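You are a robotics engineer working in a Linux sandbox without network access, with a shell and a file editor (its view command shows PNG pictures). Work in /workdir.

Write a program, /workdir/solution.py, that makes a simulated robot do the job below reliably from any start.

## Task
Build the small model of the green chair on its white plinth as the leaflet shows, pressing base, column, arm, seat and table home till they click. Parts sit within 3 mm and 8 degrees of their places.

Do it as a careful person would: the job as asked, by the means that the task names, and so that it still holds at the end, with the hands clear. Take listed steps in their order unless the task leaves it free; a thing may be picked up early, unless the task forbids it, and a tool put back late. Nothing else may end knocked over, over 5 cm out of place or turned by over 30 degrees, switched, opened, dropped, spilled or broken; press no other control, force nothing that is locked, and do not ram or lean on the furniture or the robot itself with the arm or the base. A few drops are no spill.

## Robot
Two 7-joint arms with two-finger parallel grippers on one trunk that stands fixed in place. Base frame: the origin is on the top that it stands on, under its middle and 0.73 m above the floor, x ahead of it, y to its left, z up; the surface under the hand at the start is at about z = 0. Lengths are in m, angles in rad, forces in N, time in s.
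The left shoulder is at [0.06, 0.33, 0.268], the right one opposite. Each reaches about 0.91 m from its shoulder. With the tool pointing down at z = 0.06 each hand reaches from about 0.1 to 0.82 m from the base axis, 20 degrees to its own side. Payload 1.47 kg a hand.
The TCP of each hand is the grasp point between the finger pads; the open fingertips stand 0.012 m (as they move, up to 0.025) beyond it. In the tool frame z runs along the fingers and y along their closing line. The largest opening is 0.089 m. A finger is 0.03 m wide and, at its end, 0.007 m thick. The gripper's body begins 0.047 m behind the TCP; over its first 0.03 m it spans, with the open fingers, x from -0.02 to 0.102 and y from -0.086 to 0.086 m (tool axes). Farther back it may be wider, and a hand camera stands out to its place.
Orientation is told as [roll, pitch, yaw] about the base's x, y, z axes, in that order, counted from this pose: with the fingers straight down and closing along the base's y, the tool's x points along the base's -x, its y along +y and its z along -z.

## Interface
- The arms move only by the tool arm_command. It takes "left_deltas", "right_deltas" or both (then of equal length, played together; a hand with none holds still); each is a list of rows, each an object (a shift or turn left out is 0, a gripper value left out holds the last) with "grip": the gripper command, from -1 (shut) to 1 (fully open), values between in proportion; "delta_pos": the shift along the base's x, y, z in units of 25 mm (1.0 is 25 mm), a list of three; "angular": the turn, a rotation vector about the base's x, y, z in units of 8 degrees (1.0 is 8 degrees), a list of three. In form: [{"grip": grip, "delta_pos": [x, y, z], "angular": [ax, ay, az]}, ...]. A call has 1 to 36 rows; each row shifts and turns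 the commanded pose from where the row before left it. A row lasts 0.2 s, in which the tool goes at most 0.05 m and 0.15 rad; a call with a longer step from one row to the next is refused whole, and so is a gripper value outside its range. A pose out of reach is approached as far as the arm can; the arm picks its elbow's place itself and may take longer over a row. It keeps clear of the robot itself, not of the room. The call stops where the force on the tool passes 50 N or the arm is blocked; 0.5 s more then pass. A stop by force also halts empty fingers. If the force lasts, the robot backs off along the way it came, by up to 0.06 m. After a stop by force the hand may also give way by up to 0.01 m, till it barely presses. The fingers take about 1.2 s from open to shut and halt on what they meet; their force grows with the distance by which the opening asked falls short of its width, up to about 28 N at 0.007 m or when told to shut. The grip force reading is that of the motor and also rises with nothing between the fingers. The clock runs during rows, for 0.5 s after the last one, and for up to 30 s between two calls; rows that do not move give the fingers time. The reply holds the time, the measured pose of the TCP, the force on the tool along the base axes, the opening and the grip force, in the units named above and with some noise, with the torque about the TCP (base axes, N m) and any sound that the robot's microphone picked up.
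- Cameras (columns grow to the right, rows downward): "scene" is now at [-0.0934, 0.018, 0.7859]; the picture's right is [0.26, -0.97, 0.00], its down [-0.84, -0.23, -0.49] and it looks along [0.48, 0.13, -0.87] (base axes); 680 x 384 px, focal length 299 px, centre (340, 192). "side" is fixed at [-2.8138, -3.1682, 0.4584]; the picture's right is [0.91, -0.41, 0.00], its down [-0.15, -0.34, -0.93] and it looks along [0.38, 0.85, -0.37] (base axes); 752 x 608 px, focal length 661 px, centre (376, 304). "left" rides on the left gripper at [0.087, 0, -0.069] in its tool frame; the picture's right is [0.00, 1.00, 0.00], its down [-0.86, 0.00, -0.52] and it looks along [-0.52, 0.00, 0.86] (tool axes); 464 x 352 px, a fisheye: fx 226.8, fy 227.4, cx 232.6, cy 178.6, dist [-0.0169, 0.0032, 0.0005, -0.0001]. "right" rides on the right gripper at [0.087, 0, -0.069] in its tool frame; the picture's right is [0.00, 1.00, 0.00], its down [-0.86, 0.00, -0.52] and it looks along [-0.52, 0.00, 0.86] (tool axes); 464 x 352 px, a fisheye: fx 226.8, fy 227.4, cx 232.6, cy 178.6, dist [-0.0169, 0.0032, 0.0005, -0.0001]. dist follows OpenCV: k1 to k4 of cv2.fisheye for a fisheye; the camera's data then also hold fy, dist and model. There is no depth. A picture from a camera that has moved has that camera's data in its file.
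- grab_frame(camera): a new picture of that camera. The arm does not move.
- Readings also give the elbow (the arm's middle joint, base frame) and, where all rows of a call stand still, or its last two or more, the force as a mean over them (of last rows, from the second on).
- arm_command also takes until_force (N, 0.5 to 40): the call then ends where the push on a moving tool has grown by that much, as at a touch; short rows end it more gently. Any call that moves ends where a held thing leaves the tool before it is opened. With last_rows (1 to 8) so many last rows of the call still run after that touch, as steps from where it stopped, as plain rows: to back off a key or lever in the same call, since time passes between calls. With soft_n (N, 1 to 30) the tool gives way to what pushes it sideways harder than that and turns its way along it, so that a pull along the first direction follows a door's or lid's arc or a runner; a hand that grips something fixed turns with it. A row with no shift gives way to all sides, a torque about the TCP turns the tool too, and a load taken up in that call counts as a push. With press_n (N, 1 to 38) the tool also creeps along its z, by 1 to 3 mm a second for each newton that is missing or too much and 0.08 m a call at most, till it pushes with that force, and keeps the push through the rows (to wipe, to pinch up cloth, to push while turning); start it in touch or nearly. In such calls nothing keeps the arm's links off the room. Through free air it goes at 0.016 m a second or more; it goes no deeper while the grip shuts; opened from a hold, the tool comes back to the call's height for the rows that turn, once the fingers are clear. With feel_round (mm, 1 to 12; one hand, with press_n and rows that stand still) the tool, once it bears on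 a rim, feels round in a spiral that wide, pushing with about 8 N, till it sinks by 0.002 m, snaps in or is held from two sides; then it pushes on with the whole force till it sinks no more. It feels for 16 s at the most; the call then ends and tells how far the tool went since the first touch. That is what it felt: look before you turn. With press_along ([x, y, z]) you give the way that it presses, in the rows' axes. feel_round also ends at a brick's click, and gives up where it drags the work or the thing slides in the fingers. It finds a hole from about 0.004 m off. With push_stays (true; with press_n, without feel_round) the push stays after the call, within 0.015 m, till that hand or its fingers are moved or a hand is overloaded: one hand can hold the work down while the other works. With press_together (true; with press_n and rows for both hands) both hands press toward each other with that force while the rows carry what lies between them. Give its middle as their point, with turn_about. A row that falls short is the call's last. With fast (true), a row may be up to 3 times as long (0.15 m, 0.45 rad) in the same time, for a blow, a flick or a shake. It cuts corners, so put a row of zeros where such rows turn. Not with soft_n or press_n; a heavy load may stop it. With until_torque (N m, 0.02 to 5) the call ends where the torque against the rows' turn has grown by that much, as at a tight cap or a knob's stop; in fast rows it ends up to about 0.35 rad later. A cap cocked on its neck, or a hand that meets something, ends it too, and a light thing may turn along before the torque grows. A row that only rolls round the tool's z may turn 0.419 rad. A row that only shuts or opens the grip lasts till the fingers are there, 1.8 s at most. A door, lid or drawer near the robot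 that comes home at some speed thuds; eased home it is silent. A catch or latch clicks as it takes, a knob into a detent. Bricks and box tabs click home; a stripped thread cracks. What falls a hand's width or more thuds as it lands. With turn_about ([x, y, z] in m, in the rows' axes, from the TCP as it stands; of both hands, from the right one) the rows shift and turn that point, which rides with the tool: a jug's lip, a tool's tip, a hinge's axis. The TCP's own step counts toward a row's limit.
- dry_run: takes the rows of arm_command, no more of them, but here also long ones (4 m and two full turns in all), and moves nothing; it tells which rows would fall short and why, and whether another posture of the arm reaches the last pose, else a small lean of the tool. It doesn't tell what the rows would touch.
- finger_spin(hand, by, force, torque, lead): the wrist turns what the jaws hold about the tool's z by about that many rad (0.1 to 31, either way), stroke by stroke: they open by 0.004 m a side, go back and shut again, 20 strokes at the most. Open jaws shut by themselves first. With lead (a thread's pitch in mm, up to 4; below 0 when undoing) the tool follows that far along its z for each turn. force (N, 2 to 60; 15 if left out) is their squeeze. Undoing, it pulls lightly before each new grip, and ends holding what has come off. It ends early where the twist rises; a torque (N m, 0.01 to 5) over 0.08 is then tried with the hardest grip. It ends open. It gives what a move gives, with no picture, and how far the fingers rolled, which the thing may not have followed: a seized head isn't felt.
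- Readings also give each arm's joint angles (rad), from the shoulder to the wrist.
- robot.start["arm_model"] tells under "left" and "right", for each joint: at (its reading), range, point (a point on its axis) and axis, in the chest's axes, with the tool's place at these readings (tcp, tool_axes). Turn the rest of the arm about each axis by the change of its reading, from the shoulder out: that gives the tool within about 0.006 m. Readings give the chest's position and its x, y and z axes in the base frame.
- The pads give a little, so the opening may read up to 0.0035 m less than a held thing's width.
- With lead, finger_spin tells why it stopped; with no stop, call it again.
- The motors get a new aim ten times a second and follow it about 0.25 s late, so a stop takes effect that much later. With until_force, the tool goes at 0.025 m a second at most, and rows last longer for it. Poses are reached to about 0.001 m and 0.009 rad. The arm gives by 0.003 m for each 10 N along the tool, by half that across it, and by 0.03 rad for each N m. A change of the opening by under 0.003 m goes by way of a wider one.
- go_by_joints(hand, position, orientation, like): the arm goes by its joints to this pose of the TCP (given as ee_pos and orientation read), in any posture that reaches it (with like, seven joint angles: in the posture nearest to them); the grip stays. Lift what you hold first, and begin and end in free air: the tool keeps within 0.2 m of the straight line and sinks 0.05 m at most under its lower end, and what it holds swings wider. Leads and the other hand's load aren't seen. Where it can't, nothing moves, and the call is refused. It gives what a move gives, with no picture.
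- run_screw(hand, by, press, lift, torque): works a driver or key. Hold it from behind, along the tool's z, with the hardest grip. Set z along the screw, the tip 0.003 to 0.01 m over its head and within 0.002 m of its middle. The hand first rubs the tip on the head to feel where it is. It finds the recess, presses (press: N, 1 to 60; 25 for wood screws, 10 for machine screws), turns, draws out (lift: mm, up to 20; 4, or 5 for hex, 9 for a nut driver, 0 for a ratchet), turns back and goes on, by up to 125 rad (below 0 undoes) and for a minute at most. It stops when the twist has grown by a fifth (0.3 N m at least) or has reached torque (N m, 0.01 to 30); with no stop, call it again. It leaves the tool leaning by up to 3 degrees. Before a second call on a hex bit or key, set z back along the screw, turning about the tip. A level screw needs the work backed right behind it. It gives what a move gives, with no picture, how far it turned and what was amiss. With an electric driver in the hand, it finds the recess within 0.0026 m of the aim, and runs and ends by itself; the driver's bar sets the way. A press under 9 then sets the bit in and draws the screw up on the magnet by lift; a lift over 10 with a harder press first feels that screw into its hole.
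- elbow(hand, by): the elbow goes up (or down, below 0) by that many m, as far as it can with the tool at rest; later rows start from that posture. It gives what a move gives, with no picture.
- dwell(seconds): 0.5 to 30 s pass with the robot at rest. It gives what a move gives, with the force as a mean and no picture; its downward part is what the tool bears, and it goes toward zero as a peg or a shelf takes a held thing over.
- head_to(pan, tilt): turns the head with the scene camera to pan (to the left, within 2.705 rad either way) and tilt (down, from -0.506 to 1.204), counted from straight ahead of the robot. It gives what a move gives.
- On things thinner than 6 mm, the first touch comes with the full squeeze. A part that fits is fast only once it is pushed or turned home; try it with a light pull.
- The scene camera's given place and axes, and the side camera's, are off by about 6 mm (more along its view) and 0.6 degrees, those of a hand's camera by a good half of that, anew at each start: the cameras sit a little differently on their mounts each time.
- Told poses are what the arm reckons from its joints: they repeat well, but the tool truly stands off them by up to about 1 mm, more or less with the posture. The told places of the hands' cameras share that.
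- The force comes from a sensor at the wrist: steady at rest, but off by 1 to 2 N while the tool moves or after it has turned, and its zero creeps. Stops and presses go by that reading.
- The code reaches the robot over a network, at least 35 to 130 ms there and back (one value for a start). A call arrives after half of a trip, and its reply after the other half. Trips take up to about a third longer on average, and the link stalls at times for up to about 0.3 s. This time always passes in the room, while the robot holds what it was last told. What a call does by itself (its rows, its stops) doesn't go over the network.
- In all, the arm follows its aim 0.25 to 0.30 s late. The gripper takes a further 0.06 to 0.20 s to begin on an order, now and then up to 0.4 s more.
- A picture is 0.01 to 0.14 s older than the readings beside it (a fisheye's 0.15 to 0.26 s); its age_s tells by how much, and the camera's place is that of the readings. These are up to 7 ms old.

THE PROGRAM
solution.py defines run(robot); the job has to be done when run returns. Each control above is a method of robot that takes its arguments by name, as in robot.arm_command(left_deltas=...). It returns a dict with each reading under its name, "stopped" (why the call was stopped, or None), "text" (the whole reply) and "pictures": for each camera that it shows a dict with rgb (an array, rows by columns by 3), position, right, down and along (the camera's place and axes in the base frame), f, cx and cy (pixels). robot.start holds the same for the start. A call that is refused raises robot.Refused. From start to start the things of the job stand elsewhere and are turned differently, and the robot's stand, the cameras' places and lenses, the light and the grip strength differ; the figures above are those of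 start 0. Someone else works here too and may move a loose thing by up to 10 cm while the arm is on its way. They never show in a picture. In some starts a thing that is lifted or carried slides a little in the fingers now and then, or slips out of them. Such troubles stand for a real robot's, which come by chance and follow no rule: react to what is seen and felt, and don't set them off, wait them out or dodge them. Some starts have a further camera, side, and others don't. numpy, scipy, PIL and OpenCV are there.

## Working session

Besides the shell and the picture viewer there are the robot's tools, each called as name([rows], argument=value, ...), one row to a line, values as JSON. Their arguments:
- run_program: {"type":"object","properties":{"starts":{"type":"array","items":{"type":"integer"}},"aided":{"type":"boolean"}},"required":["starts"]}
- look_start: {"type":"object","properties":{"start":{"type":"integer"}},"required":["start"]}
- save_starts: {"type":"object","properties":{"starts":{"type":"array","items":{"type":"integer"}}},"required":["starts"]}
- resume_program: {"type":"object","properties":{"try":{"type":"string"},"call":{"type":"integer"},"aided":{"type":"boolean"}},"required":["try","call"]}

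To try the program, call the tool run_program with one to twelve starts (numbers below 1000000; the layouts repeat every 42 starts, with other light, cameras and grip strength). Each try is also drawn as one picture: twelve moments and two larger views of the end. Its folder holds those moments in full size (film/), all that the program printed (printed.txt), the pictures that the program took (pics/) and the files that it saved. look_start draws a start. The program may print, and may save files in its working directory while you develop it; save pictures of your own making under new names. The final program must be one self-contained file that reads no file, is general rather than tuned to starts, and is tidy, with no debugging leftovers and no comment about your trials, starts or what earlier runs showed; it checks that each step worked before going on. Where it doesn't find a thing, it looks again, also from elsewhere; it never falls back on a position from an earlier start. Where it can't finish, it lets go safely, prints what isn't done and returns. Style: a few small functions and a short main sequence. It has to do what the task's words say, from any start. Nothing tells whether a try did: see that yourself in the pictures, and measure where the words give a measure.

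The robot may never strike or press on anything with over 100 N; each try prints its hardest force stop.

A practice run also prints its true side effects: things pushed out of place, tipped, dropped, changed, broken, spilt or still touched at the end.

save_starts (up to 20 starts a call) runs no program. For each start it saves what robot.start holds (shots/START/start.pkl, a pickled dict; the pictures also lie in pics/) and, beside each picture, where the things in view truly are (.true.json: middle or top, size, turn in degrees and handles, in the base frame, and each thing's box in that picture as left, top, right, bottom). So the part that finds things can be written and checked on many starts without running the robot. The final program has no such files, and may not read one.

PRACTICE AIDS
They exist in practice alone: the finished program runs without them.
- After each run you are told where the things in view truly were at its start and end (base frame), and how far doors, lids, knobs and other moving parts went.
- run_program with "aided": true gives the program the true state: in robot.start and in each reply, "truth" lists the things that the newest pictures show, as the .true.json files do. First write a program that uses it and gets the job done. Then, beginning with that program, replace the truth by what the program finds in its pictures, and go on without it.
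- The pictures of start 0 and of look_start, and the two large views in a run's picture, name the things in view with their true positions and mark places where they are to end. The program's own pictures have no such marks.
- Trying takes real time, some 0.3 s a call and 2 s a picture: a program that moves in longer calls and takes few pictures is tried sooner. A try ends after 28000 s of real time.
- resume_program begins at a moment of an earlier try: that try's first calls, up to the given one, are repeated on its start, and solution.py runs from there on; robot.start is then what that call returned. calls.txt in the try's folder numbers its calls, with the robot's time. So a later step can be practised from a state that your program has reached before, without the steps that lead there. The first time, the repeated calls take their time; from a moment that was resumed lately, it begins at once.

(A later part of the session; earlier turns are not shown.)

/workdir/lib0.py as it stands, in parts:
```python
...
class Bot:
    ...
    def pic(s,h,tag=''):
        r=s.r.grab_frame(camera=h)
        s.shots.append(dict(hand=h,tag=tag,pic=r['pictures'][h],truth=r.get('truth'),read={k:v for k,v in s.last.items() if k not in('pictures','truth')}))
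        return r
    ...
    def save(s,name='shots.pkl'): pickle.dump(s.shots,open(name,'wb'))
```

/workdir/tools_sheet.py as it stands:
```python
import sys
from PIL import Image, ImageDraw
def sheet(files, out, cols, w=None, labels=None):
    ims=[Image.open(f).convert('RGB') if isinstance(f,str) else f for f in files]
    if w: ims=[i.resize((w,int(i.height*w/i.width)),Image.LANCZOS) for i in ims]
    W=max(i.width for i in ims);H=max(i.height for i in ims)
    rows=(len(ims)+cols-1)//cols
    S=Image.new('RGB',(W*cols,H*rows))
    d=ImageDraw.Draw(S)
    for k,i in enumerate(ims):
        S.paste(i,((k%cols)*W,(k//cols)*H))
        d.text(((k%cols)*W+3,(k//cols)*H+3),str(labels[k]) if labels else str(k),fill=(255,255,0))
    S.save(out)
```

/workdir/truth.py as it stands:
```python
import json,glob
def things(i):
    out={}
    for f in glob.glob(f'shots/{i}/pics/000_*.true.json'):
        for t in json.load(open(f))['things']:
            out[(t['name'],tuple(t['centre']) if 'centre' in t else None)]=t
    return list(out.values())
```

View /workdir/tmp/s0.png

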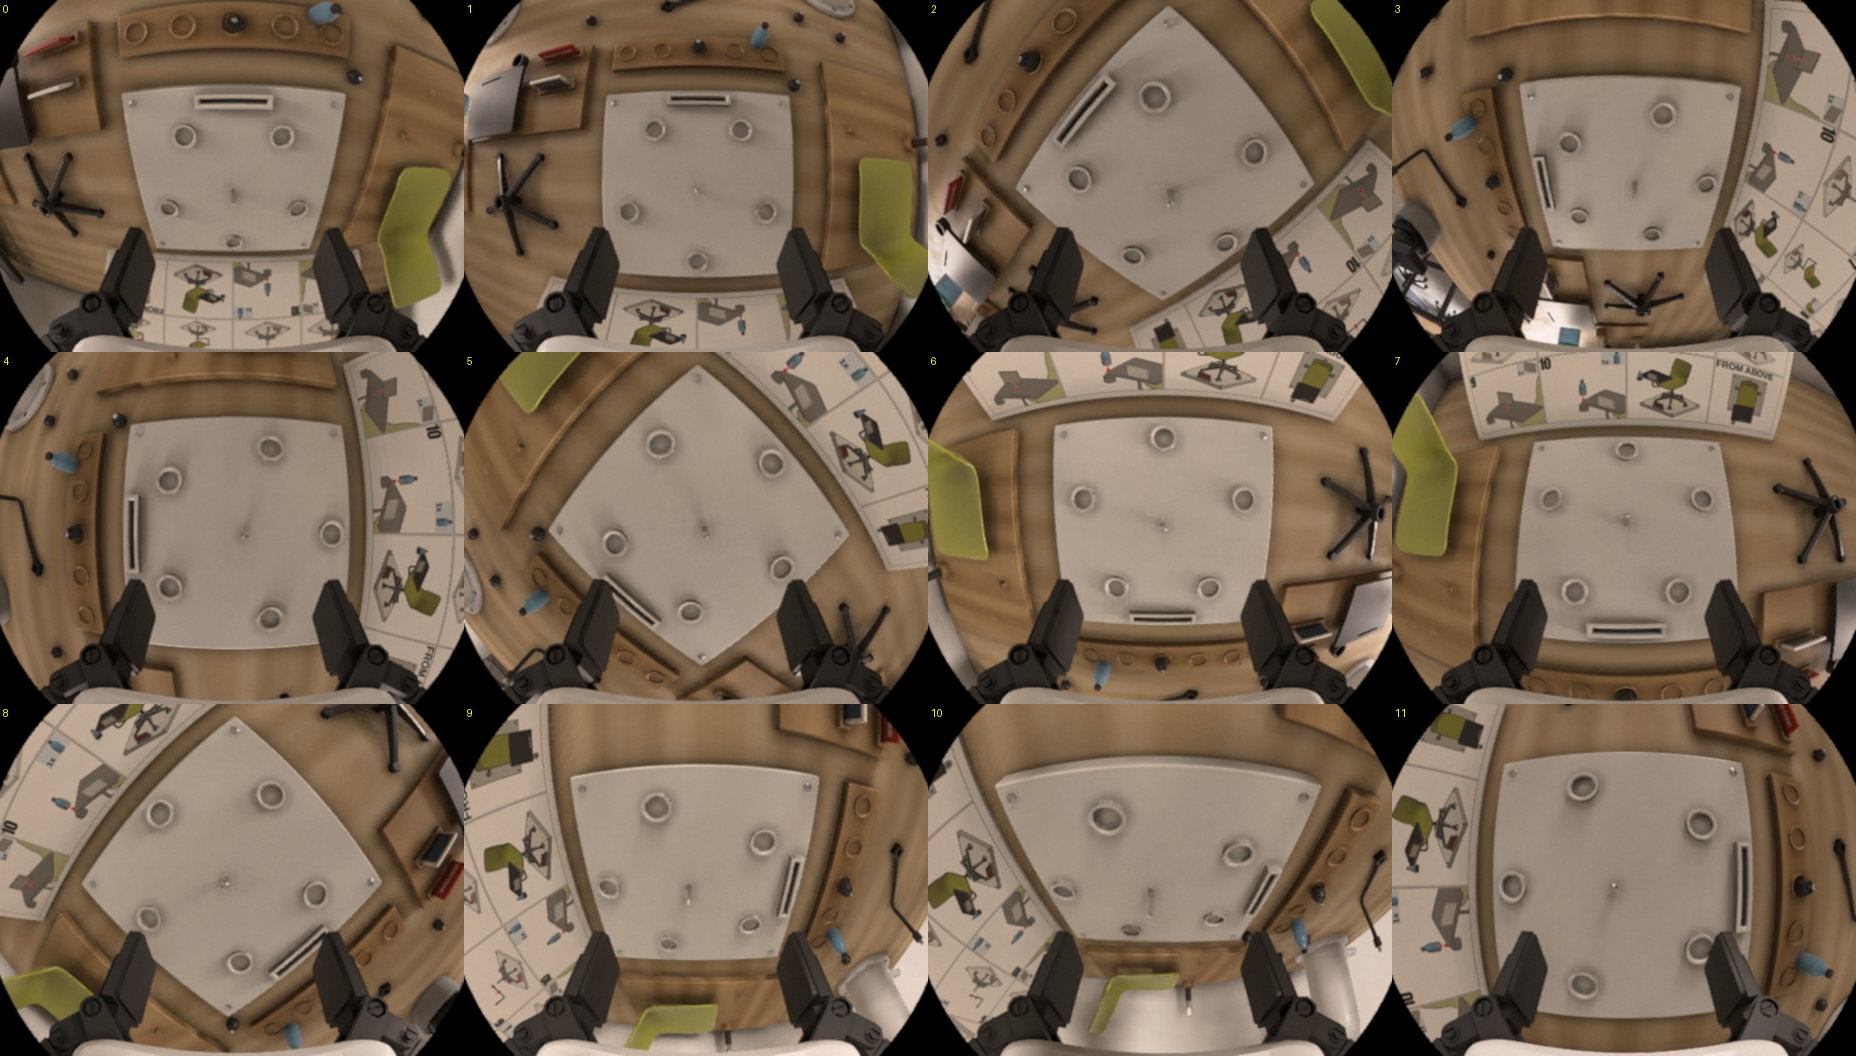

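View /workdir/tmp/s1.png

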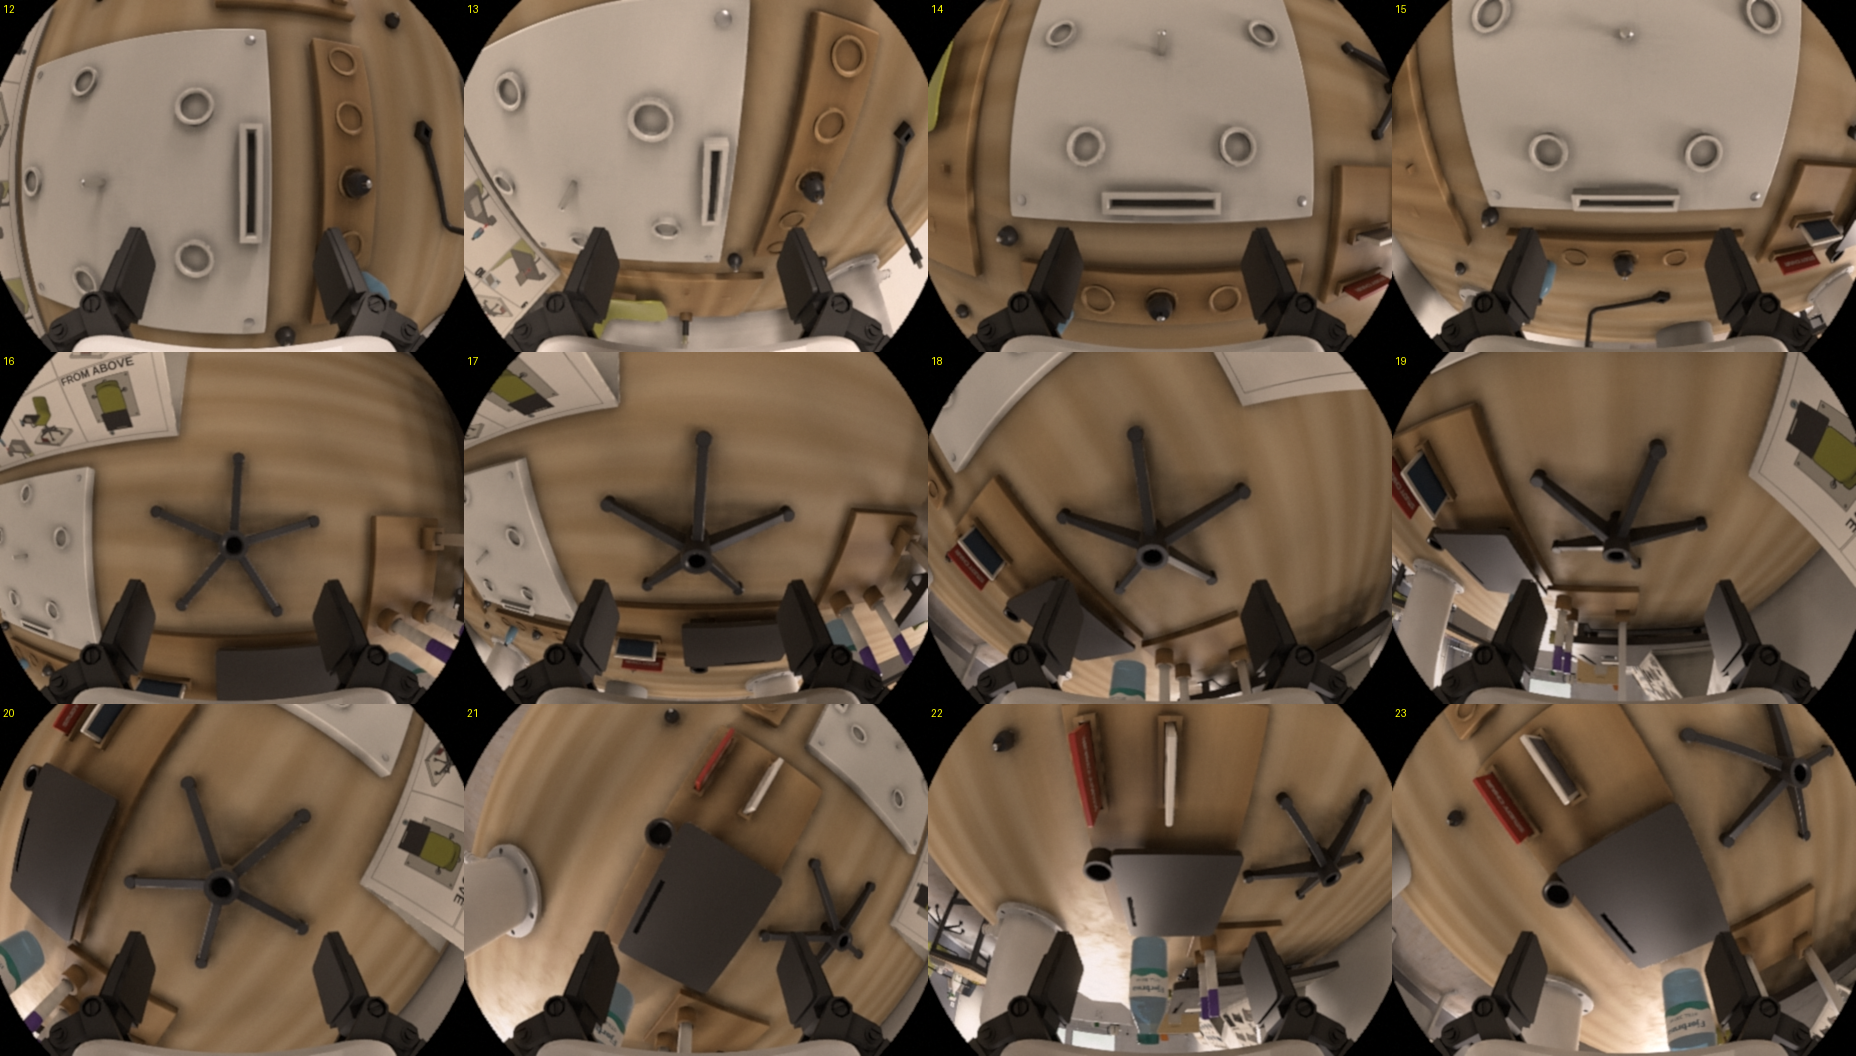

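View /workdir/tmp/s2.png

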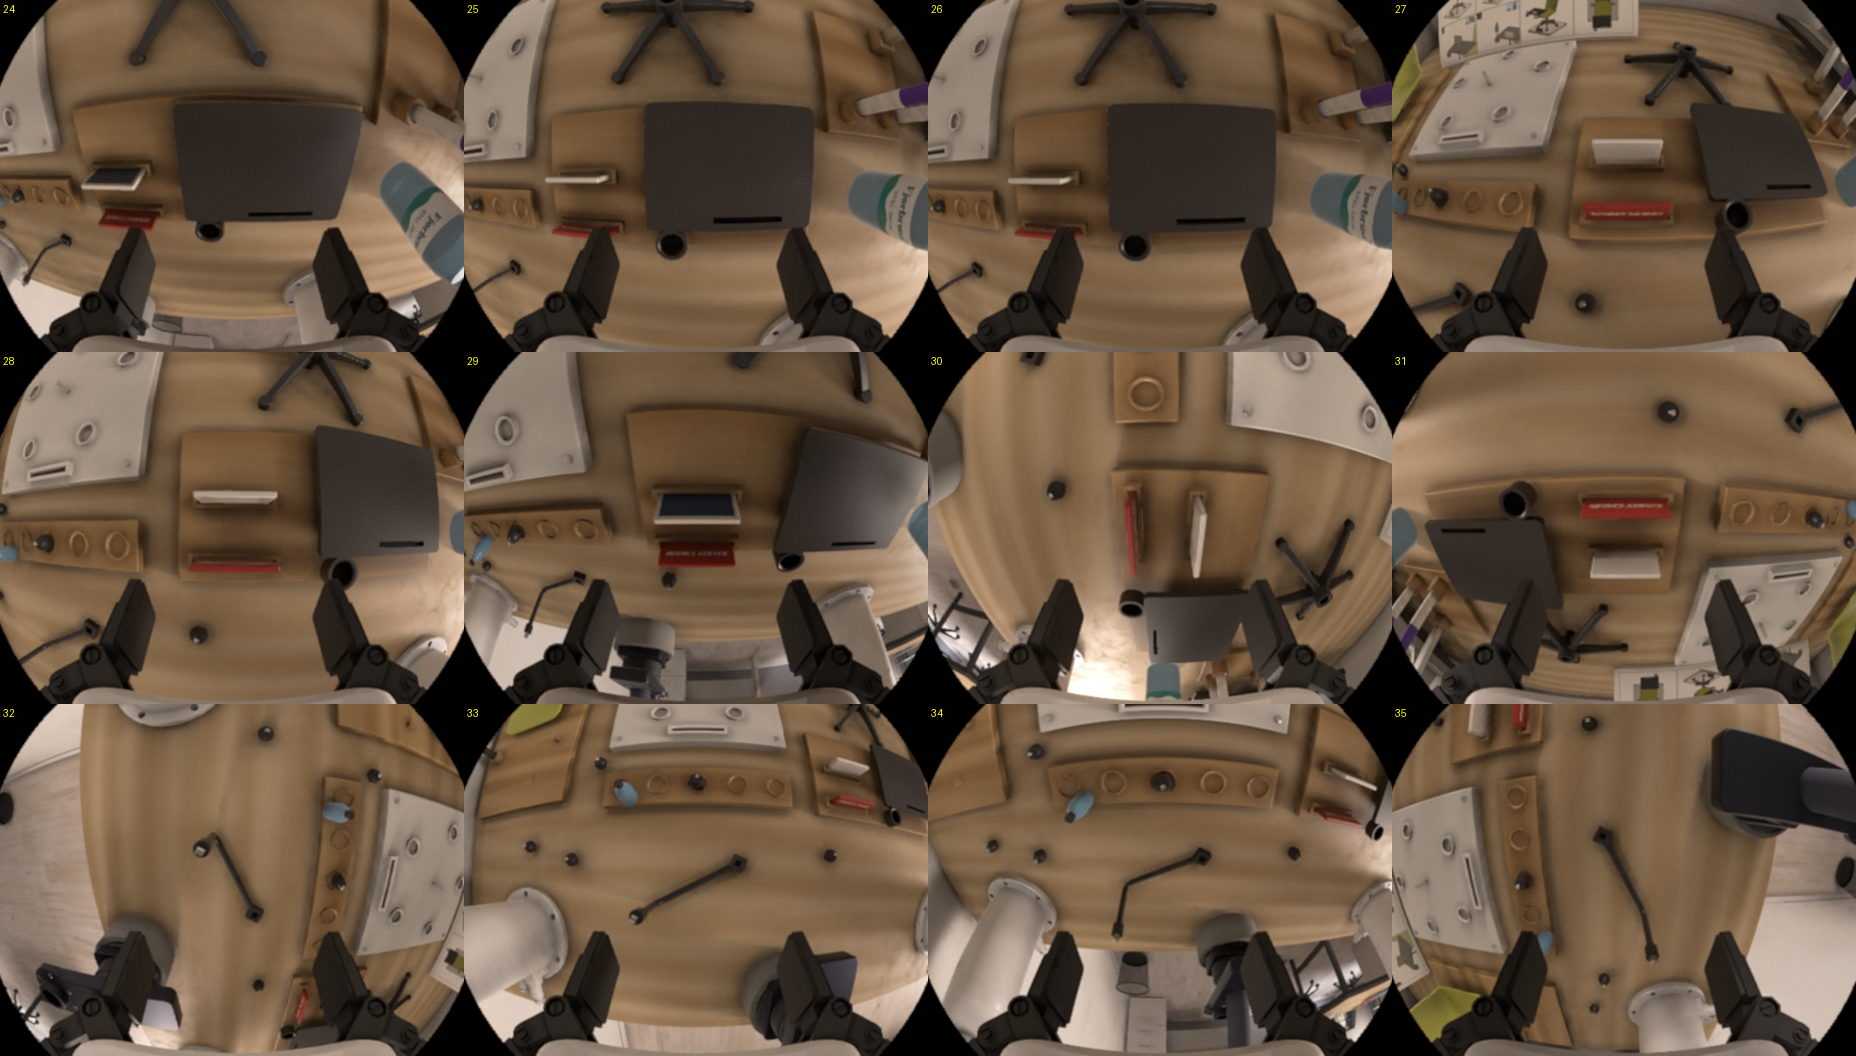

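View /workdir/tmp/s3.png

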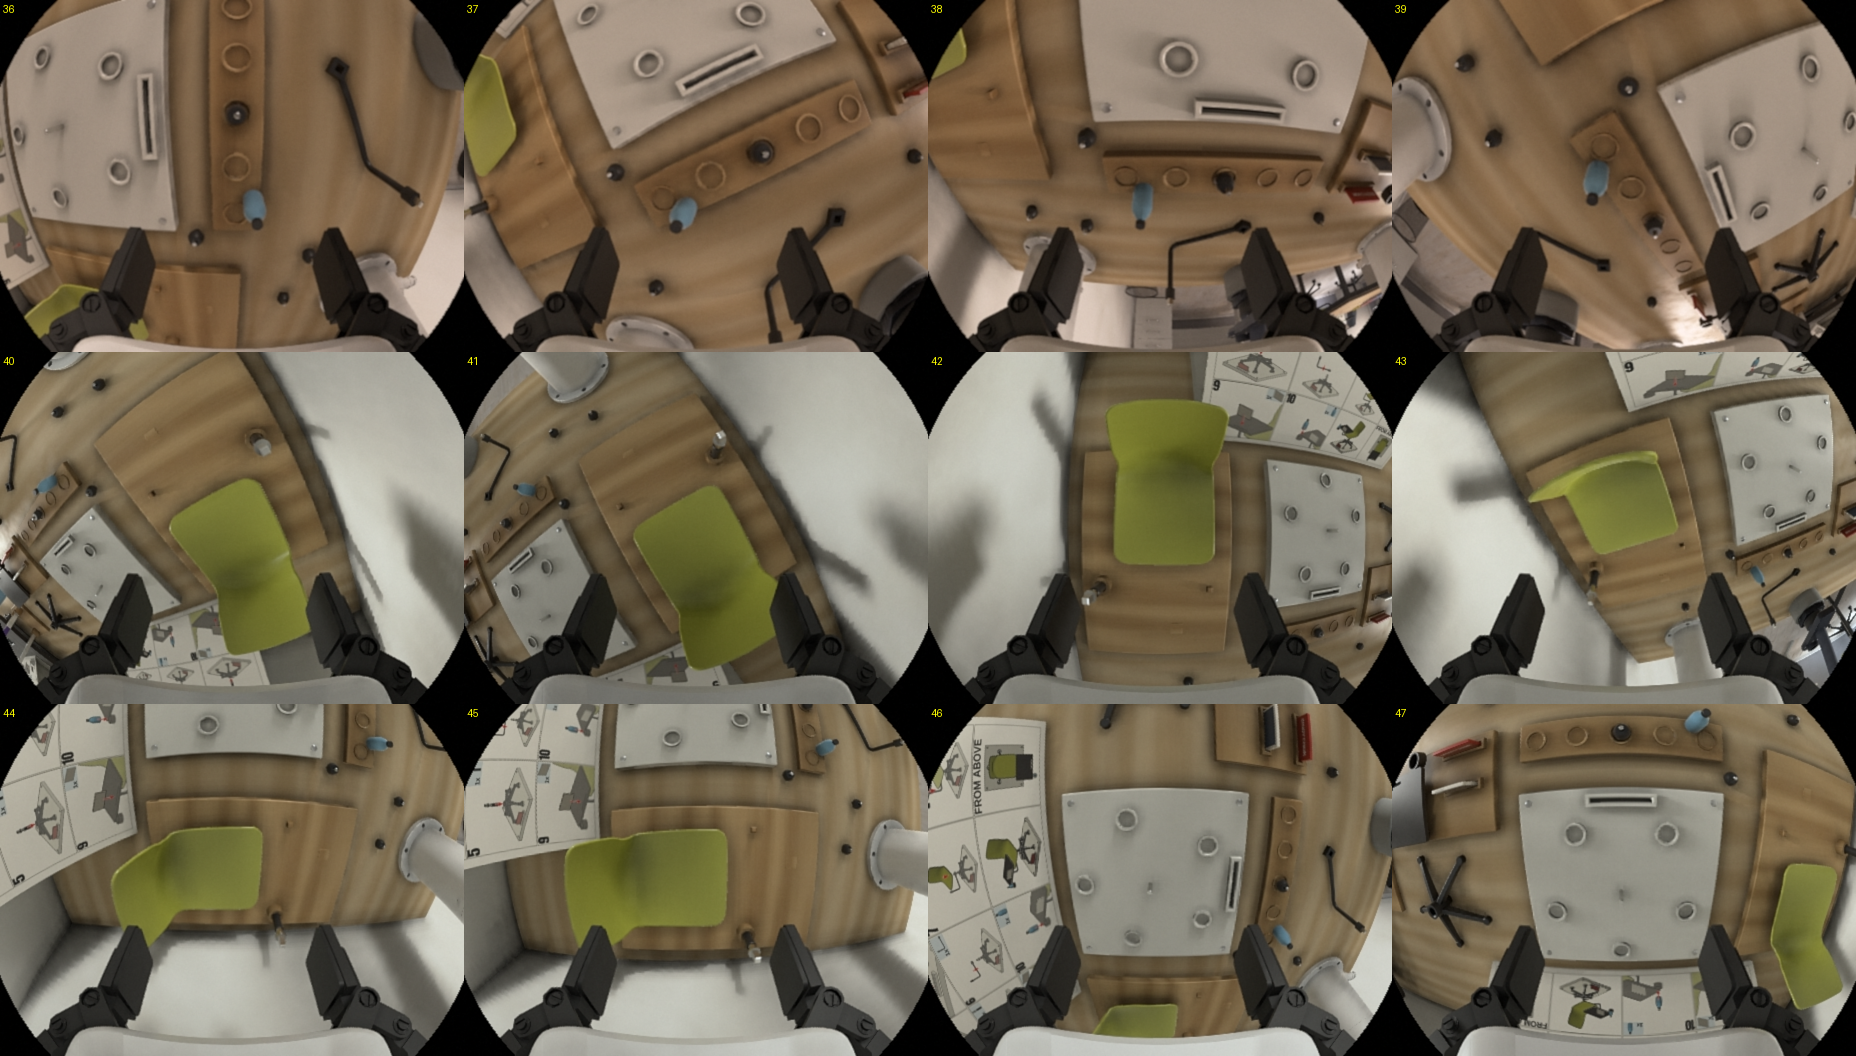

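```bash
cd /workdir; cat > vis0.py <<'E'
import numpy as np, cv2, pickle
from scipy.spatial.transform import Rotation as Rot
from scipy.optimize import least_squares
from PIL import Image
from tools_sheet import sheet
def rv(v): return Rot.from_rotvec(v).as_matrix()
class Cam:
    def __init__(s,pic,mount=np.zeros(6)):
        s.rgb=pic['rgb']; s.p0=np.array(pic['position']); 
        R=np.array([pic['right'],pic['down'],pic['along']]).T
        u,_,v=np.linalg.svd(R); s.R0=u@v
        s.f=np.array([pic['f'],pic['fy']]); s.c=np.array([pic['cx'],pic['cy']]); s.k=np.array(pic['dist'])
        s.set(mount)
    def set(s,m):
        s.p=s.p0+s.R0@m[:3]; s.R=s.R0@rv(m[3:6])
    def proj(s,P):
        q=(np.asarray(P)-s.p)@s.R
        r=np.hypot(q[...,0],q[...,1])+1e-12; t=np.arctan2(r,q[...,2]); t2=t*t
        d=t*(1+t2*(s.k[0]+t2*(s.k[1]+t2*(s.k[2]+t2*s.k[3]))))
        return q[...,:2]*(d/r)[...,None]*s.f+s.c
    def local(s,uv,df=0,dc=0):
        q=(np.asarray(uv,float)-s.c-dc)/(s.f+df); d=np.linalg.norm(q,axis=-1)+1e-12; t=d.copy()
        for _ in range(5):
            t2=t*t; t=d/(1+t2*(s.k[0]+t2*(s.k[1]+t2*(s.k[2]+t2*s.k[3]))))
        return np.concatenate([q*(np.sin(t)/d)[...,None],np.cos(t)[...,None]],-1)
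    def ray(s,uv): return s.local(uv)@s.R.T
def own_mask():
    m=np.zeros((352,464),np.uint8); cv2.circle(m,(232,178),228,255,-1)
    cv2.fillPoly(m,[np.array([(118,215),(160,215),(165,275),(140,325),(325,325),(303,275),(305,215),(348,215),(430,320),(430,352),(35,352),(35,320)])],0)
    return m
def feats(c):
    g=cv2.cvtColor(c.rgb,cv2.COLOR_RGB2GRAY)
    k,d=cv2.SIFT_create(contrastThreshold=0.02,enable_precise_upscale=True).detectAndCompute(g,own_mask())
    c.uv=np.array([x.pt for x in k]); c.sz=np.array([x.size for x in k]); d=np.sqrt(d/d.sum(1,keepdims=True)); c.d=d
def matches(cams):
    M=[]
    for i,a in enumerate(cams):
        for j,b in enumerate(cams[:i]):
            t=a.p-b.p
            if np.linalg.norm(t)<0.02: continue
            S=a.d@b.d.T
            o=np.argsort(-S,1)[:,:2]; ar=np.arange(len(S))
            d1=np.sqrt(np.maximum(2-2*S[ar,o[:,0]],0)); d2=np.sqrt(2-2*S[ar,o[:,1]])
            ok=(d1<0.75*d2)&(S.argmax(0)[o[:,0]]==ar)
            for u in ar[ok]: M.append((i,j,*a.uv[u],*b.uv[o[u,0]],max(a.sz[u],b.sz[o[u,0]])))
    return np.array(M)
def epi(m,cams,M):
    i=M[:,0].astype(int); j=M[:,1].astype(int)
    R0=np.array([c.R0 for c in cams]); p=np.array([c.p0 for c in cams])+R0@m[:3]; R=R0@rv(m[3:6])
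    ex=(m[6],m[7:9]) if len(m)>6 else ()
    a=np.einsum('nij,nj->ni',R[i],cams[0].local(M[:,2:4],*ex)); b=np.einsum('nij,nj->ni',R[j],cams[0].local(M[:,4:6],*ex))
    t=p[i]-p[j]; ta=np.cross(t,a); tb=np.cross(t,b)
    return 227*(ta*b).sum(1)/np.sqrt((ta**2).sum(1)+(tb**2).sum(1))
def calib(cams,n=6):
    M=matches(cams); m=np.zeros(n)
    for sc in (3,1,0.3):
        r=least_squares(epi,m,args=(cams,M),loss='cauchy',f_scale=sc,x_scale=([1e-3]*3+[5e-3]*3+[1]*3)[:n]); m=r.x
    e=epi(m,cams,M); ok=abs(e)<1
    sd=np.sqrt(np.diag(np.linalg.inv(r.jac.T@r.jac)))*0.3
    print(len(M),ok.sum(),'med',np.median(abs(e[ok])).round(3),(m[:3]*1e3).round(2),np.degrees(m[3:6]).round(3),m[6:].round(2),'sd',(sd[:3]*1e3).round(2),np.degrees(sd[3:6]).round(3))
    return m
E
python3 -c "
from vis0 import *
S=pickle.load(open('runs/006_start0/shots.pkl','rb'))
C=[Cam(s['pic']) for s in S]
for c in C: feats(c)
print([len(c.uv) for c in C])
R=C[:37]+C[38:40]
calib(R); calib(R,9); calib(C[:8]); calib(C[8:16]);calib(C[16:32]);calib(R[32:]);calib(R[::2]);calib(R[1::2]);calib(C[40:]);calib(C[40:],9)
"
```

```text
[460, 400, 417, 594, 416, 401, 405, 499, 473, 499, 496, 328, 180, 310, 217, 267, 327, 333, 232, 379, 288, 250, 488, 300, 242, 241, 222, 504, 243, 311, 267, 314, 280, 282, 376, 309, 274, 332, 317, 358, 450, 310, 368, 424, 386, 402, 562, 451, 515, 567]
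12750 7594 med 0.236 [-0.15 -4.17  2.62] [-0.302 -0.184 -0.203] [] sd [0.03 0.03 0.05] [0.007 0.007 0.006]
12750 7595 med 0.226 [-0.15 -4.23  1.8 ] [-0.284 -0.222 -0.198] [ 0.66 -0.14 -0.09] sd [0.04 0.04 0.1 ] [0.025 0.03  0.006]
2359 1830 med 0.199 [-0.14 -3.95  2.63] [-0.242 -0.159 -0.094] [] sd [0.08 0.08 0.34] [0.017 0.017 0.054]
977 689 med 0.193 [-0.8  -4.11  2.33] [-0.244 -0.078 -0.184] [] sd [0.17 0.2  0.22] [0.048 0.044 0.036]
1312 651 med 0.261 [-0.4  -3.76  2.68] [-0.293 -0.173 -0.123] [] sd [0.12 0.13 0.19] [0.029 0.023 0.031]
446 233 med 0.282 [ 0.15 -4.02  3.22] [-0.281 -0.261 -0.094] [] sd [0.22 0.38 0.4 ] [0.072 0.048 0.071]
2932 1629 med 0.246 [-0.07 -3.86  3.03] [-0.21  -0.201 -0.197] [] sd [0.06 0.06 0.1 ] [0.016 0.013 0.012]
3112 1927 med 0.223 [-0.15 -4.35  2.47] [-0.353 -0.185 -0.217] [] sd [0.06 0.07 0.08] [0.015 0.013 0.012]
2314 1542 med 0.211 [ 2.41 -1.29 -1.39] [-0.127  0.229  0.3  ] [] sd [0.09 0.1  0.25] [0.02  0.015 0.012]
2314 1540 med 0.212 [ 2.54 -0.99 -1.39] [-0.279  0.313  0.31 ] [-0.04  0.4   0.73] sd [0.11 0.16 0.39] [0.073 0.076 0.014]
```

```bash
cd /workdir; cat >> vis0.py <<'E'
OWN=own_mask()
def plane(c,o,ex,ey,nx,ny,res):
    u,v=np.meshgrid((np.arange(nx)-(nx-1)/2)*res,(np.arange(ny)-(ny-1)/2)*res)
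    P=np.array(o)+u[...,None]*np.array(ex)+v[...,None]*np.array(ey)
    uv=c.proj(P).astype(np.float32)
    return cv2.remap(c.rgb,uv[...,0],uv[...,1],cv2.INTER_CUBIC),cv2.remap(OWN,uv[...,0],uv[...,1],cv2.INTER_NEAREST)>0,P
def mosaic(cams,o,ex,ey,nx,ny,res):
    A=0;W=1e-9
    n=np.cross(ex,ey)
    for c in cams:
        im,m,P=plane(c,o,ex,ey,nx,ny,res)
        d=P-c.p; r=np.linalg.norm(d,axis=-1); w=m*(abs(d@n)/r)**4/r**5
        A=A+im*w[...,None]; W=W+w
    return (A/W[...,None]).astype(np.uint8)
def grid(im,res,step,o=(0,0),sx=1,sy=1,gain=True,alpha=.3):
    im=np.ascontiguousarray(im)
    if gain:
        lo,hi=np.percentile(im,[0.2,99.8]); im=(np.clip((im-lo)/(hi-lo),0,1)**(gain if gain is not True else 1)*255).astype(np.uint8)
    ov=im.copy(); ny,nx=im.shape[:2]
    for ax,n,s in((0,nx,sx),(1,ny,sy)):
        for k in range(int(np.ceil((o[ax]-n*res/2)/step)),int(np.floor((o[ax]+n*res/2)/step))+1):
            x=int(round((n-1)/2+s*(k*step-o[ax])/res))
            cv2.line(ov,(x,0) if ax==0 else (0,x),(x,ny) if ax==0 else (nx,x),(0,255,255),1)
            for I in (im,ov): cv2.putText(I,'%d'%round(k*step*1e3),(x+1,10) if ax==0 else (0,x-1),0,.35,(255,255,0),1)
    return Image.fromarray(cv2.addWeighted(im,1-alpha,ov,alpha,0))
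def load(run,mounts=None,skip=()):
    import os
    S=pickle.load(open(f'runs/{run}/shots.pkl','rb')); C=[Cam(s['pic']) for s in S]
    for c,s in zip(C,S): c.s=s; c.hand=s['hand']; c.tag=s['tag']
    f=f'tmp/{run}_mount.pkl'
    if mounts is None:
        if os.path.exists(f): mounts=pickle.load(open(f,'rb'))
        else:
            for c in C: feats(c)
            mounts={h:calib([c for i,c in enumerate(C) if c.hand==h and i not in skip]) for h in set(c.hand for c in C)}
            pickle.dump(mounts,open(f,'wb'))
    for c in C: c.set(mounts[c.hand])
    return C
E
python3 -c "
from vis0 import *
C=load('006_start0',skip=(37,45))
a=grid(mosaic(C[:16],[.41,.104,.016],[0,-1,0],[-1,0,0],1000,1040,.00025),.00025,.01,(.104,.41),-1,-1)
a.save('tmp/a.png')
ims=[]
for z in (.012,.016,.02,.024,.028):
    ims.append(grid(mosaic(C[:16],[.32,.054,z],[0,-1,0],[-1,0,0],640,420,.0002),.0002,.01,(.054,.32),-1,-1))
sheet(ims,'tmp/s.png',3,labels=[12,16,20,24,28])
"
```

```text
12750 7594 med 0.236 [-0.15 -4.17  2.62] [-0.302 -0.184 -0.203] [] sd [0.03 0.03 0.05] [0.007 0.007 0.006]
1708 1119 med 0.195 [ 2.2  -1.55 -1.5 ] [-0.187  0.273  0.306] [] sd [0.09 0.11 0.27] [0.022 0.016 0.013]
```

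View /workdir/tmp/a.png

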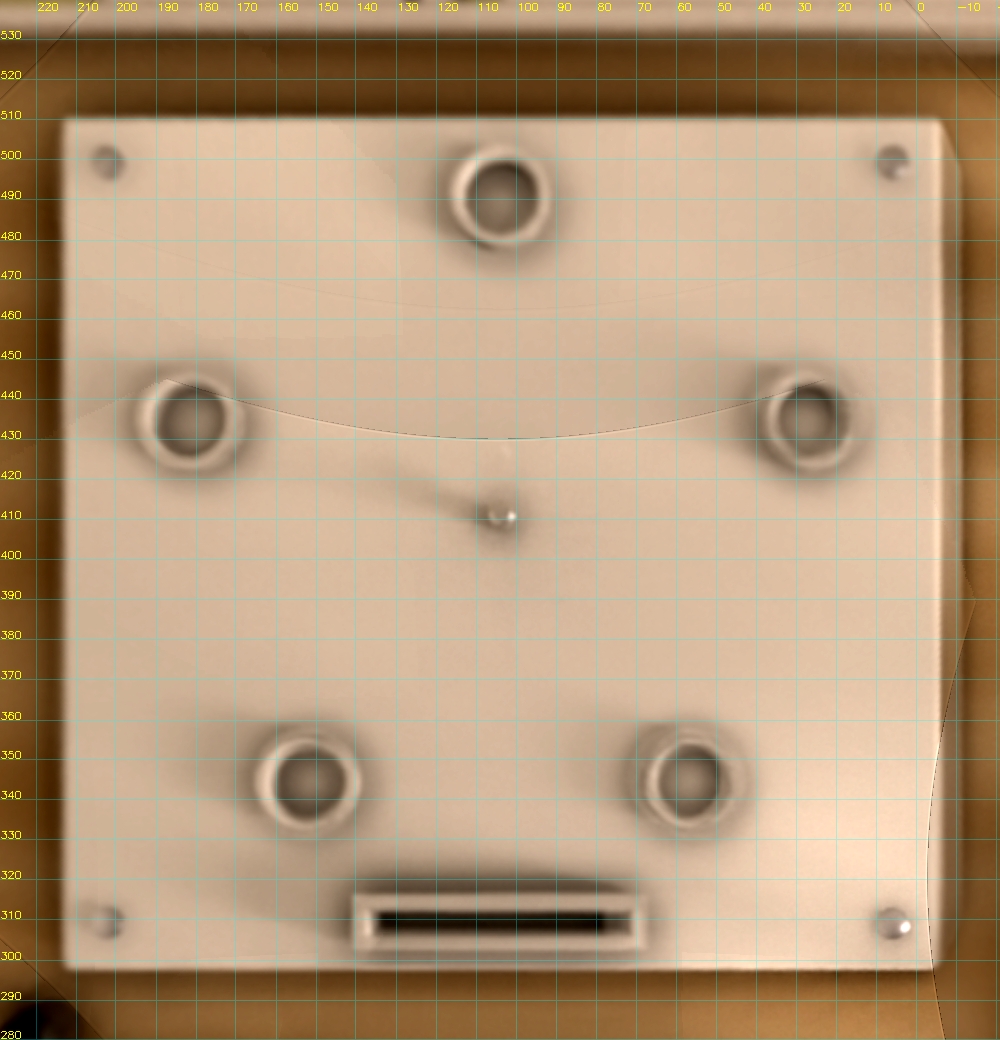

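View /workdir/tmp/s.png

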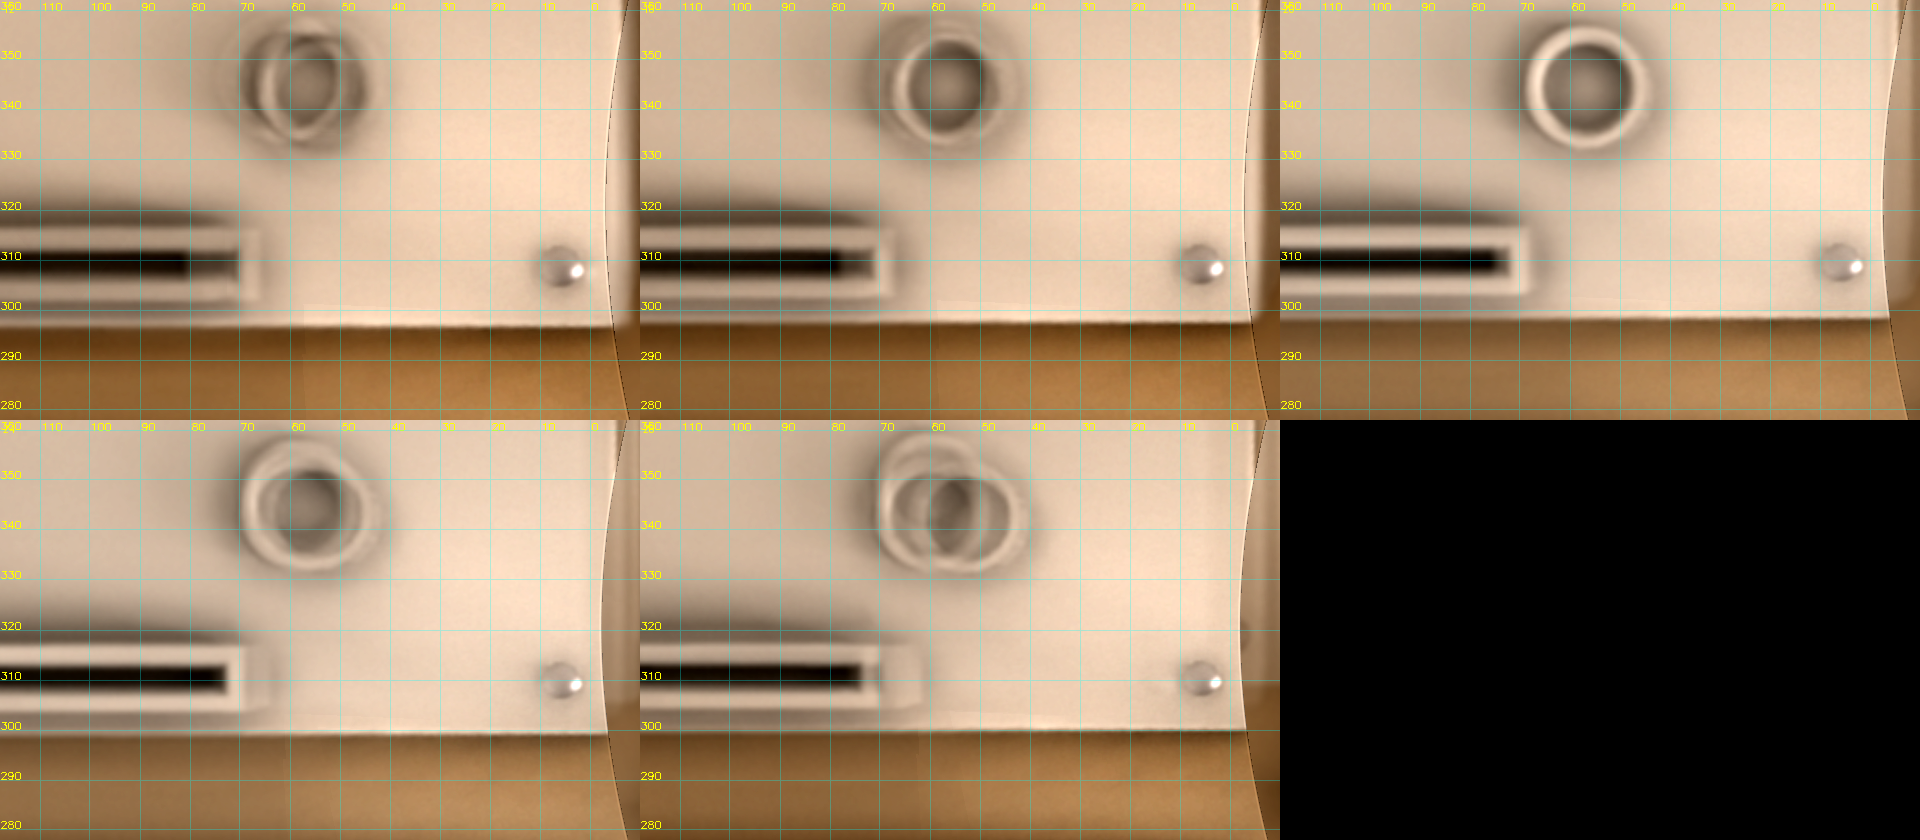

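```bash
cd /workdir
python3 -c "
import pickle,numpy as np
from scipy.spatial.transform import Rotation as Rot
S=pickle.load(open('runs/006_start0/shots.pkl','rb'))
st=pickle.load(open('shots/0/start.pkl','rb'))
for s in S[::4]:
    h=s['hand'];m=st['arm_model'][h];q=np.array(s['read'][h+'_joint angles'])
    R=np.eye(3);t=np.zeros(3)
    for a,p,d in zip(m['axis'],m['point'],q-m['at']):
        a=np.array(a);a/=np.linalg.norm(a);r=Rot.from_rotvec(a*d).as_matrix();t=t+R@(p-r@p);R=R@r
    p=R@m['tcp']+t+st['chest position']
    Rt=Rot.from_euler('xyz',s['read'][h+'_orientation']).as_matrix()@np.diag([-1,1,-1])
    pic=s['pic']
    print(((p-s['read'][h+'_ee_pos'])*1e3).round(1),((pic['position']-s['read'][h+'_ee_pos'])@Rt*1e3).round(1),(pic['along']@Rt).round(4),(pic['right']@Rt).round(4))
for i in range(6):
  st=pickle.load(open(f'shots/{i}/start.pkl','rb'))
  for h in ('left','right'):
    m=st['arm_model'][h];R=np.eye(3);t=np.zeros(3);P=[];A=[]
    for a,p,d in zip(m['axis'],m['point'],-np.array(m['at'])):
        P.append(R@p+t);A.append(R@a)
        a=np.array(a);a/=np.linalg.norm(a);r=Rot.from_rotvec(a*d).as_matrix();t=t+R@(p-r@p);R=R@r
    if i==0: print(np.round(P,4).tolist(),np.round(A,3).tolist(),(R@m['tcp']+t).round(4),(R@np.array(m['tool_axes']).T).round(3).tolist())
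for i in range(42):
  st=pickle.load(open(f'shots/{i}/start.pkl','rb'))
  if i%3==0 or i in(11,17): print(i,st['left_ee_pos'],st['left_joint angles'],st['right_ee_pos'],st['right_joint angles'])
"
```

```text
[ 0.5 -0.2 -0.1] [ 86.4  -0.1 -69.1] [-5.175e-01 -5.000e-04  8.557e-01] [-4.e-04  1.e+00  4.e-04]
[0.9 0.2 0.8] [ 86.3   0.1 -68.7] [-0.5178  0.001   0.8555] [-4.0e-04  1.0e+00 -1.3e-03]
[ 0.4 -0.4 -0.6] [ 86.5  -0.3 -69.1] [-5.175e-01  2.000e-04  8.556e-01] [-1.e-03  1.e+00 -9.e-04]
[ 0.3  0.1 -0. ] [ 86.3  -0.3 -69.2] [-0.5177 -0.0014  0.8556] [-1.2e-03  1.0e+00  9.0e-04]
[ 0.1  0.1 -0.4] [ 86.9  -0.1 -68.8] [-5.167e-01 -4.000e-04  8.562e-01] [-0.e+00  1.e+00  5.e-04]
[0.5 0.6 0.2] [ 86.6   0.3 -68.8] [-0.5181  0.0015  0.8553] [ 6.000e-04  9.999e-01 -1.400e-03]
[ 0.5 -0.6  0.3] [ 87.    0.3 -69.1] [-5.157e-01 -5.000e-04  8.568e-01] [-3.e-04  1.e+00  6.e-04]
[-0.2  0.1  0.1] [ 86.7  -0.  -68.7] [-5.17e-01  1.00e-04  8.56e-01] [4.e-04 1.e+00 1.e-04]
[0.3 0.2 0. ] [ 86.6  -0.2 -68.8] [-0.5174  0.0013  0.8558] [-5.0e-04  1.0e+00 -1.9e-03]
[-0.3 -0.5 -0.4] [ 86.4  -0.2 -68.4] [-5.172e-01 -6.000e-04  8.558e-01] [-8.e-04  1.e+00  2.e-04]
[-0.1 -0.1 -0.1] [ 87.    0.4 -69.5] [-5.184e-01  1.000e-04  8.551e-01] [-3.e-04  1.e+00 -3.e-04]
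[ 0.6 -0.4  0.3] [ 85.9   0.1 -69.5] [-0.5172 -0.0011  0.8559] [-6.e-04  1.e+00  9.e-04]
[0.5 0.1 0.1] [ 86.8  -0.7 -69.4] [-5.168e-01  2.000e-04  8.562e-01] [-8.e-04  1.e+00 -7.e-04]
[[0.06, 0.33, 0.0], [0.06, 0.33, 0.0], [0.06, 0.33, 0.2931], [0.1125, 0.33, 0.293], [0.0351, 0.33, 0.6356], [0.0351, 0.33, 0.6356], [-0.0409, 0.33, 0.7326]] [[0.0, 0.0, -1.0], [0.0, 1.0, 0.0], [-0.0, 0.0, -1.0], [0.0, 1.0, -0.0], [-0.0, -0.0, -1.0], [0.0, 1.0, -0.0], [-0.0, -0.0, -1.0]] [-0.0409  0.33    0.8824] [[-1.0, -0.0, 0.0], [0.0, -1.0, 0.0], [0.0, 0.0, 1.0]]
[[0.06, -0.33, 0.0], [0.06, -0.33, 0.0], [0.06, -0.33, 0.293], [0.1125, -0.3301, 0.293], [0.0349, -0.33, 0.6355], [0.0349, -0.33, 0.6355], [-0.0411, -0.33, 0.7326]] [[0.0, 0.0, 1.0], [-0.0, 1.0, 0.0], [0.0, -0.0, 1.0], [-0.0, 1.0, -0.0], [-0.0, 0.0, 1.0], [-0.0, 1.0, -0.0], [-0.0, 0.0, 1.0]] [-0.0411 -0.33    0.8824] [[-1.0, 0.0, -0.0], [-0.0, -1.0, 0.0], [-0.0, 0.0, 1.0]]
0 [0.3687, 0.3866, 0.3229] [-0.881, -0.67, 0.499, 2.271, 0.302, 1.482, 2.635] [0.4625, 0.0194, 0.2715] [0.534, 0.194, 0.201, 1.681, -0.04, 1.271, -2.398]
3 [0.404, 0.4973, 0.2832] [-0.778, -0.337, 0.284, 2.208, 0.098, 1.26, 2.602] [0.3895, 0.0384, 0.2871] [0.766, 0.052, 0.077, 1.808, -0.005, 1.279, -2.297]
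6 [0.3661, 0.4909, 0.2596] [-0.89, -0.471, 0.346, 2.37, 0.166, 1.223, 2.508] [0.4619, 0.0267, 0.2566] [0.597, 0.211, 0.143, 1.698, -0.031, 1.234, -2.395]
9 [0.0683, 0.7304, 0.3112] [-1.513, -0.267, -0.033, 2.079, -0.009, 1.33, 1.599] [0.3887, 0.048, 0.3584] [0.784, 0.086, 0.075, 1.566, -0.007, 1.491, -2.281]
11 [0.4084, 0.3439, 0.3509] [-1.756, -1.194, 0.824, 2.012, 0.846, 1.998, 2.201] [0.4625, -0.0103, 0.3146] [0.503, 0.122, 0.182, 1.649, -0.023, 1.372, -2.454]
12 [0.3393, 0.3149, 0.3539] [-0.656, -0.773, 0.442, 2.244, 0.304, 1.62, 2.824] [0.3879, -0.0536, 0.3118] [0.599, -0.173, 0.093, 1.986, 0.016, 1.328, -2.456]
15 [0.3947, 0.2414, 0.2774] [0.377, -0.449, -0.099, 2.327, -0.045, 1.264, -2.84] [0.4209, -0.1924, 0.2705] [1.41, -0.517, -0.873, 2.211, -0.403, 1.302, -2.423]
17 [0.355, 0.1651, 0.3548] [0.417, -0.471, 0.07, 2.124, 0.031, 1.487, -2.665] [0.4198, -0.1948, 0.2722] [1.407, -0.527, -0.867, 2.213, -0.408, 1.311, -2.419]
18 [0.3175, 0.3937, 0.3535] [-1.372, -1.009, 0.593, 2.248, 0.506, 1.785, 2.232] [0.3884, 0.0564, 0.3538] [0.77, 0.103, 0.105, 1.557, -0.01, 1.48, -2.265]
21 [0.3826, 0.2616, 0.299] [0.264, -0.511, -0.042, 2.314, -0.023, 1.339, -2.911] [0.4536, -0.0915, 0.2654] [0.445, -0.054, 0.098, 1.993, 0.005, 1.203, -2.602]
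24 [0.3617, 0.393, 0.3353] [-0.862, -0.668, 0.456, 2.248, 0.278, 1.515, 2.632] [0.5203, -0.0008, 0.2634] [0.3, 0.33, 0.387, 1.543, -0.126, 1.293, -2.436]
27 [0.2943, 0.3564, 0.3021] [-0.918, -1.023, 0.48, 2.484, 0.403, 1.621, 2.506] [0.4623, 0.0226, 0.3113] [0.567, 0.195, 0.173, 1.564, -0.035, 1.382, -2.398]
30 [0.3963, 0.5038, 0.3182] [-1.045, -0.389, 0.469, 2.121, 0.176, 1.375, 2.501] [0.3902, 0.0352, 0.3576] [0.756, 0.054, 0.084, 1.607, -0.005, 1.482, -2.304]
33 [0.3665, 0.3824, 0.3611] [-0.859, -0.651, 0.463, 2.157, 0.272, 1.583, 2.663] [0.3904, -0.0276, 0.3289] [0.782, -0.108, -0.038, 1.871, -0.003, 1.377, -2.396]
36 [0.3592, 0.2926, 0.3298] [-0.86, -0.834, 0.634, 2.264, 0.456, 1.6, 2.751] [0.463, 0.0075, 0.3169] [0.531, 0.164, 0.185, 1.588, -0.031, 1.393, -2.421]
39 [0.4708, 0.3907, 0.3145] [-1.183, -0.37, 0.876, 2.012, 0.286, 1.379, 2.744] [0.463, -0.002, 0.3495] [0.494, 0.152, 0.211, 1.511, -0.031, 1.482, -2.436]
```

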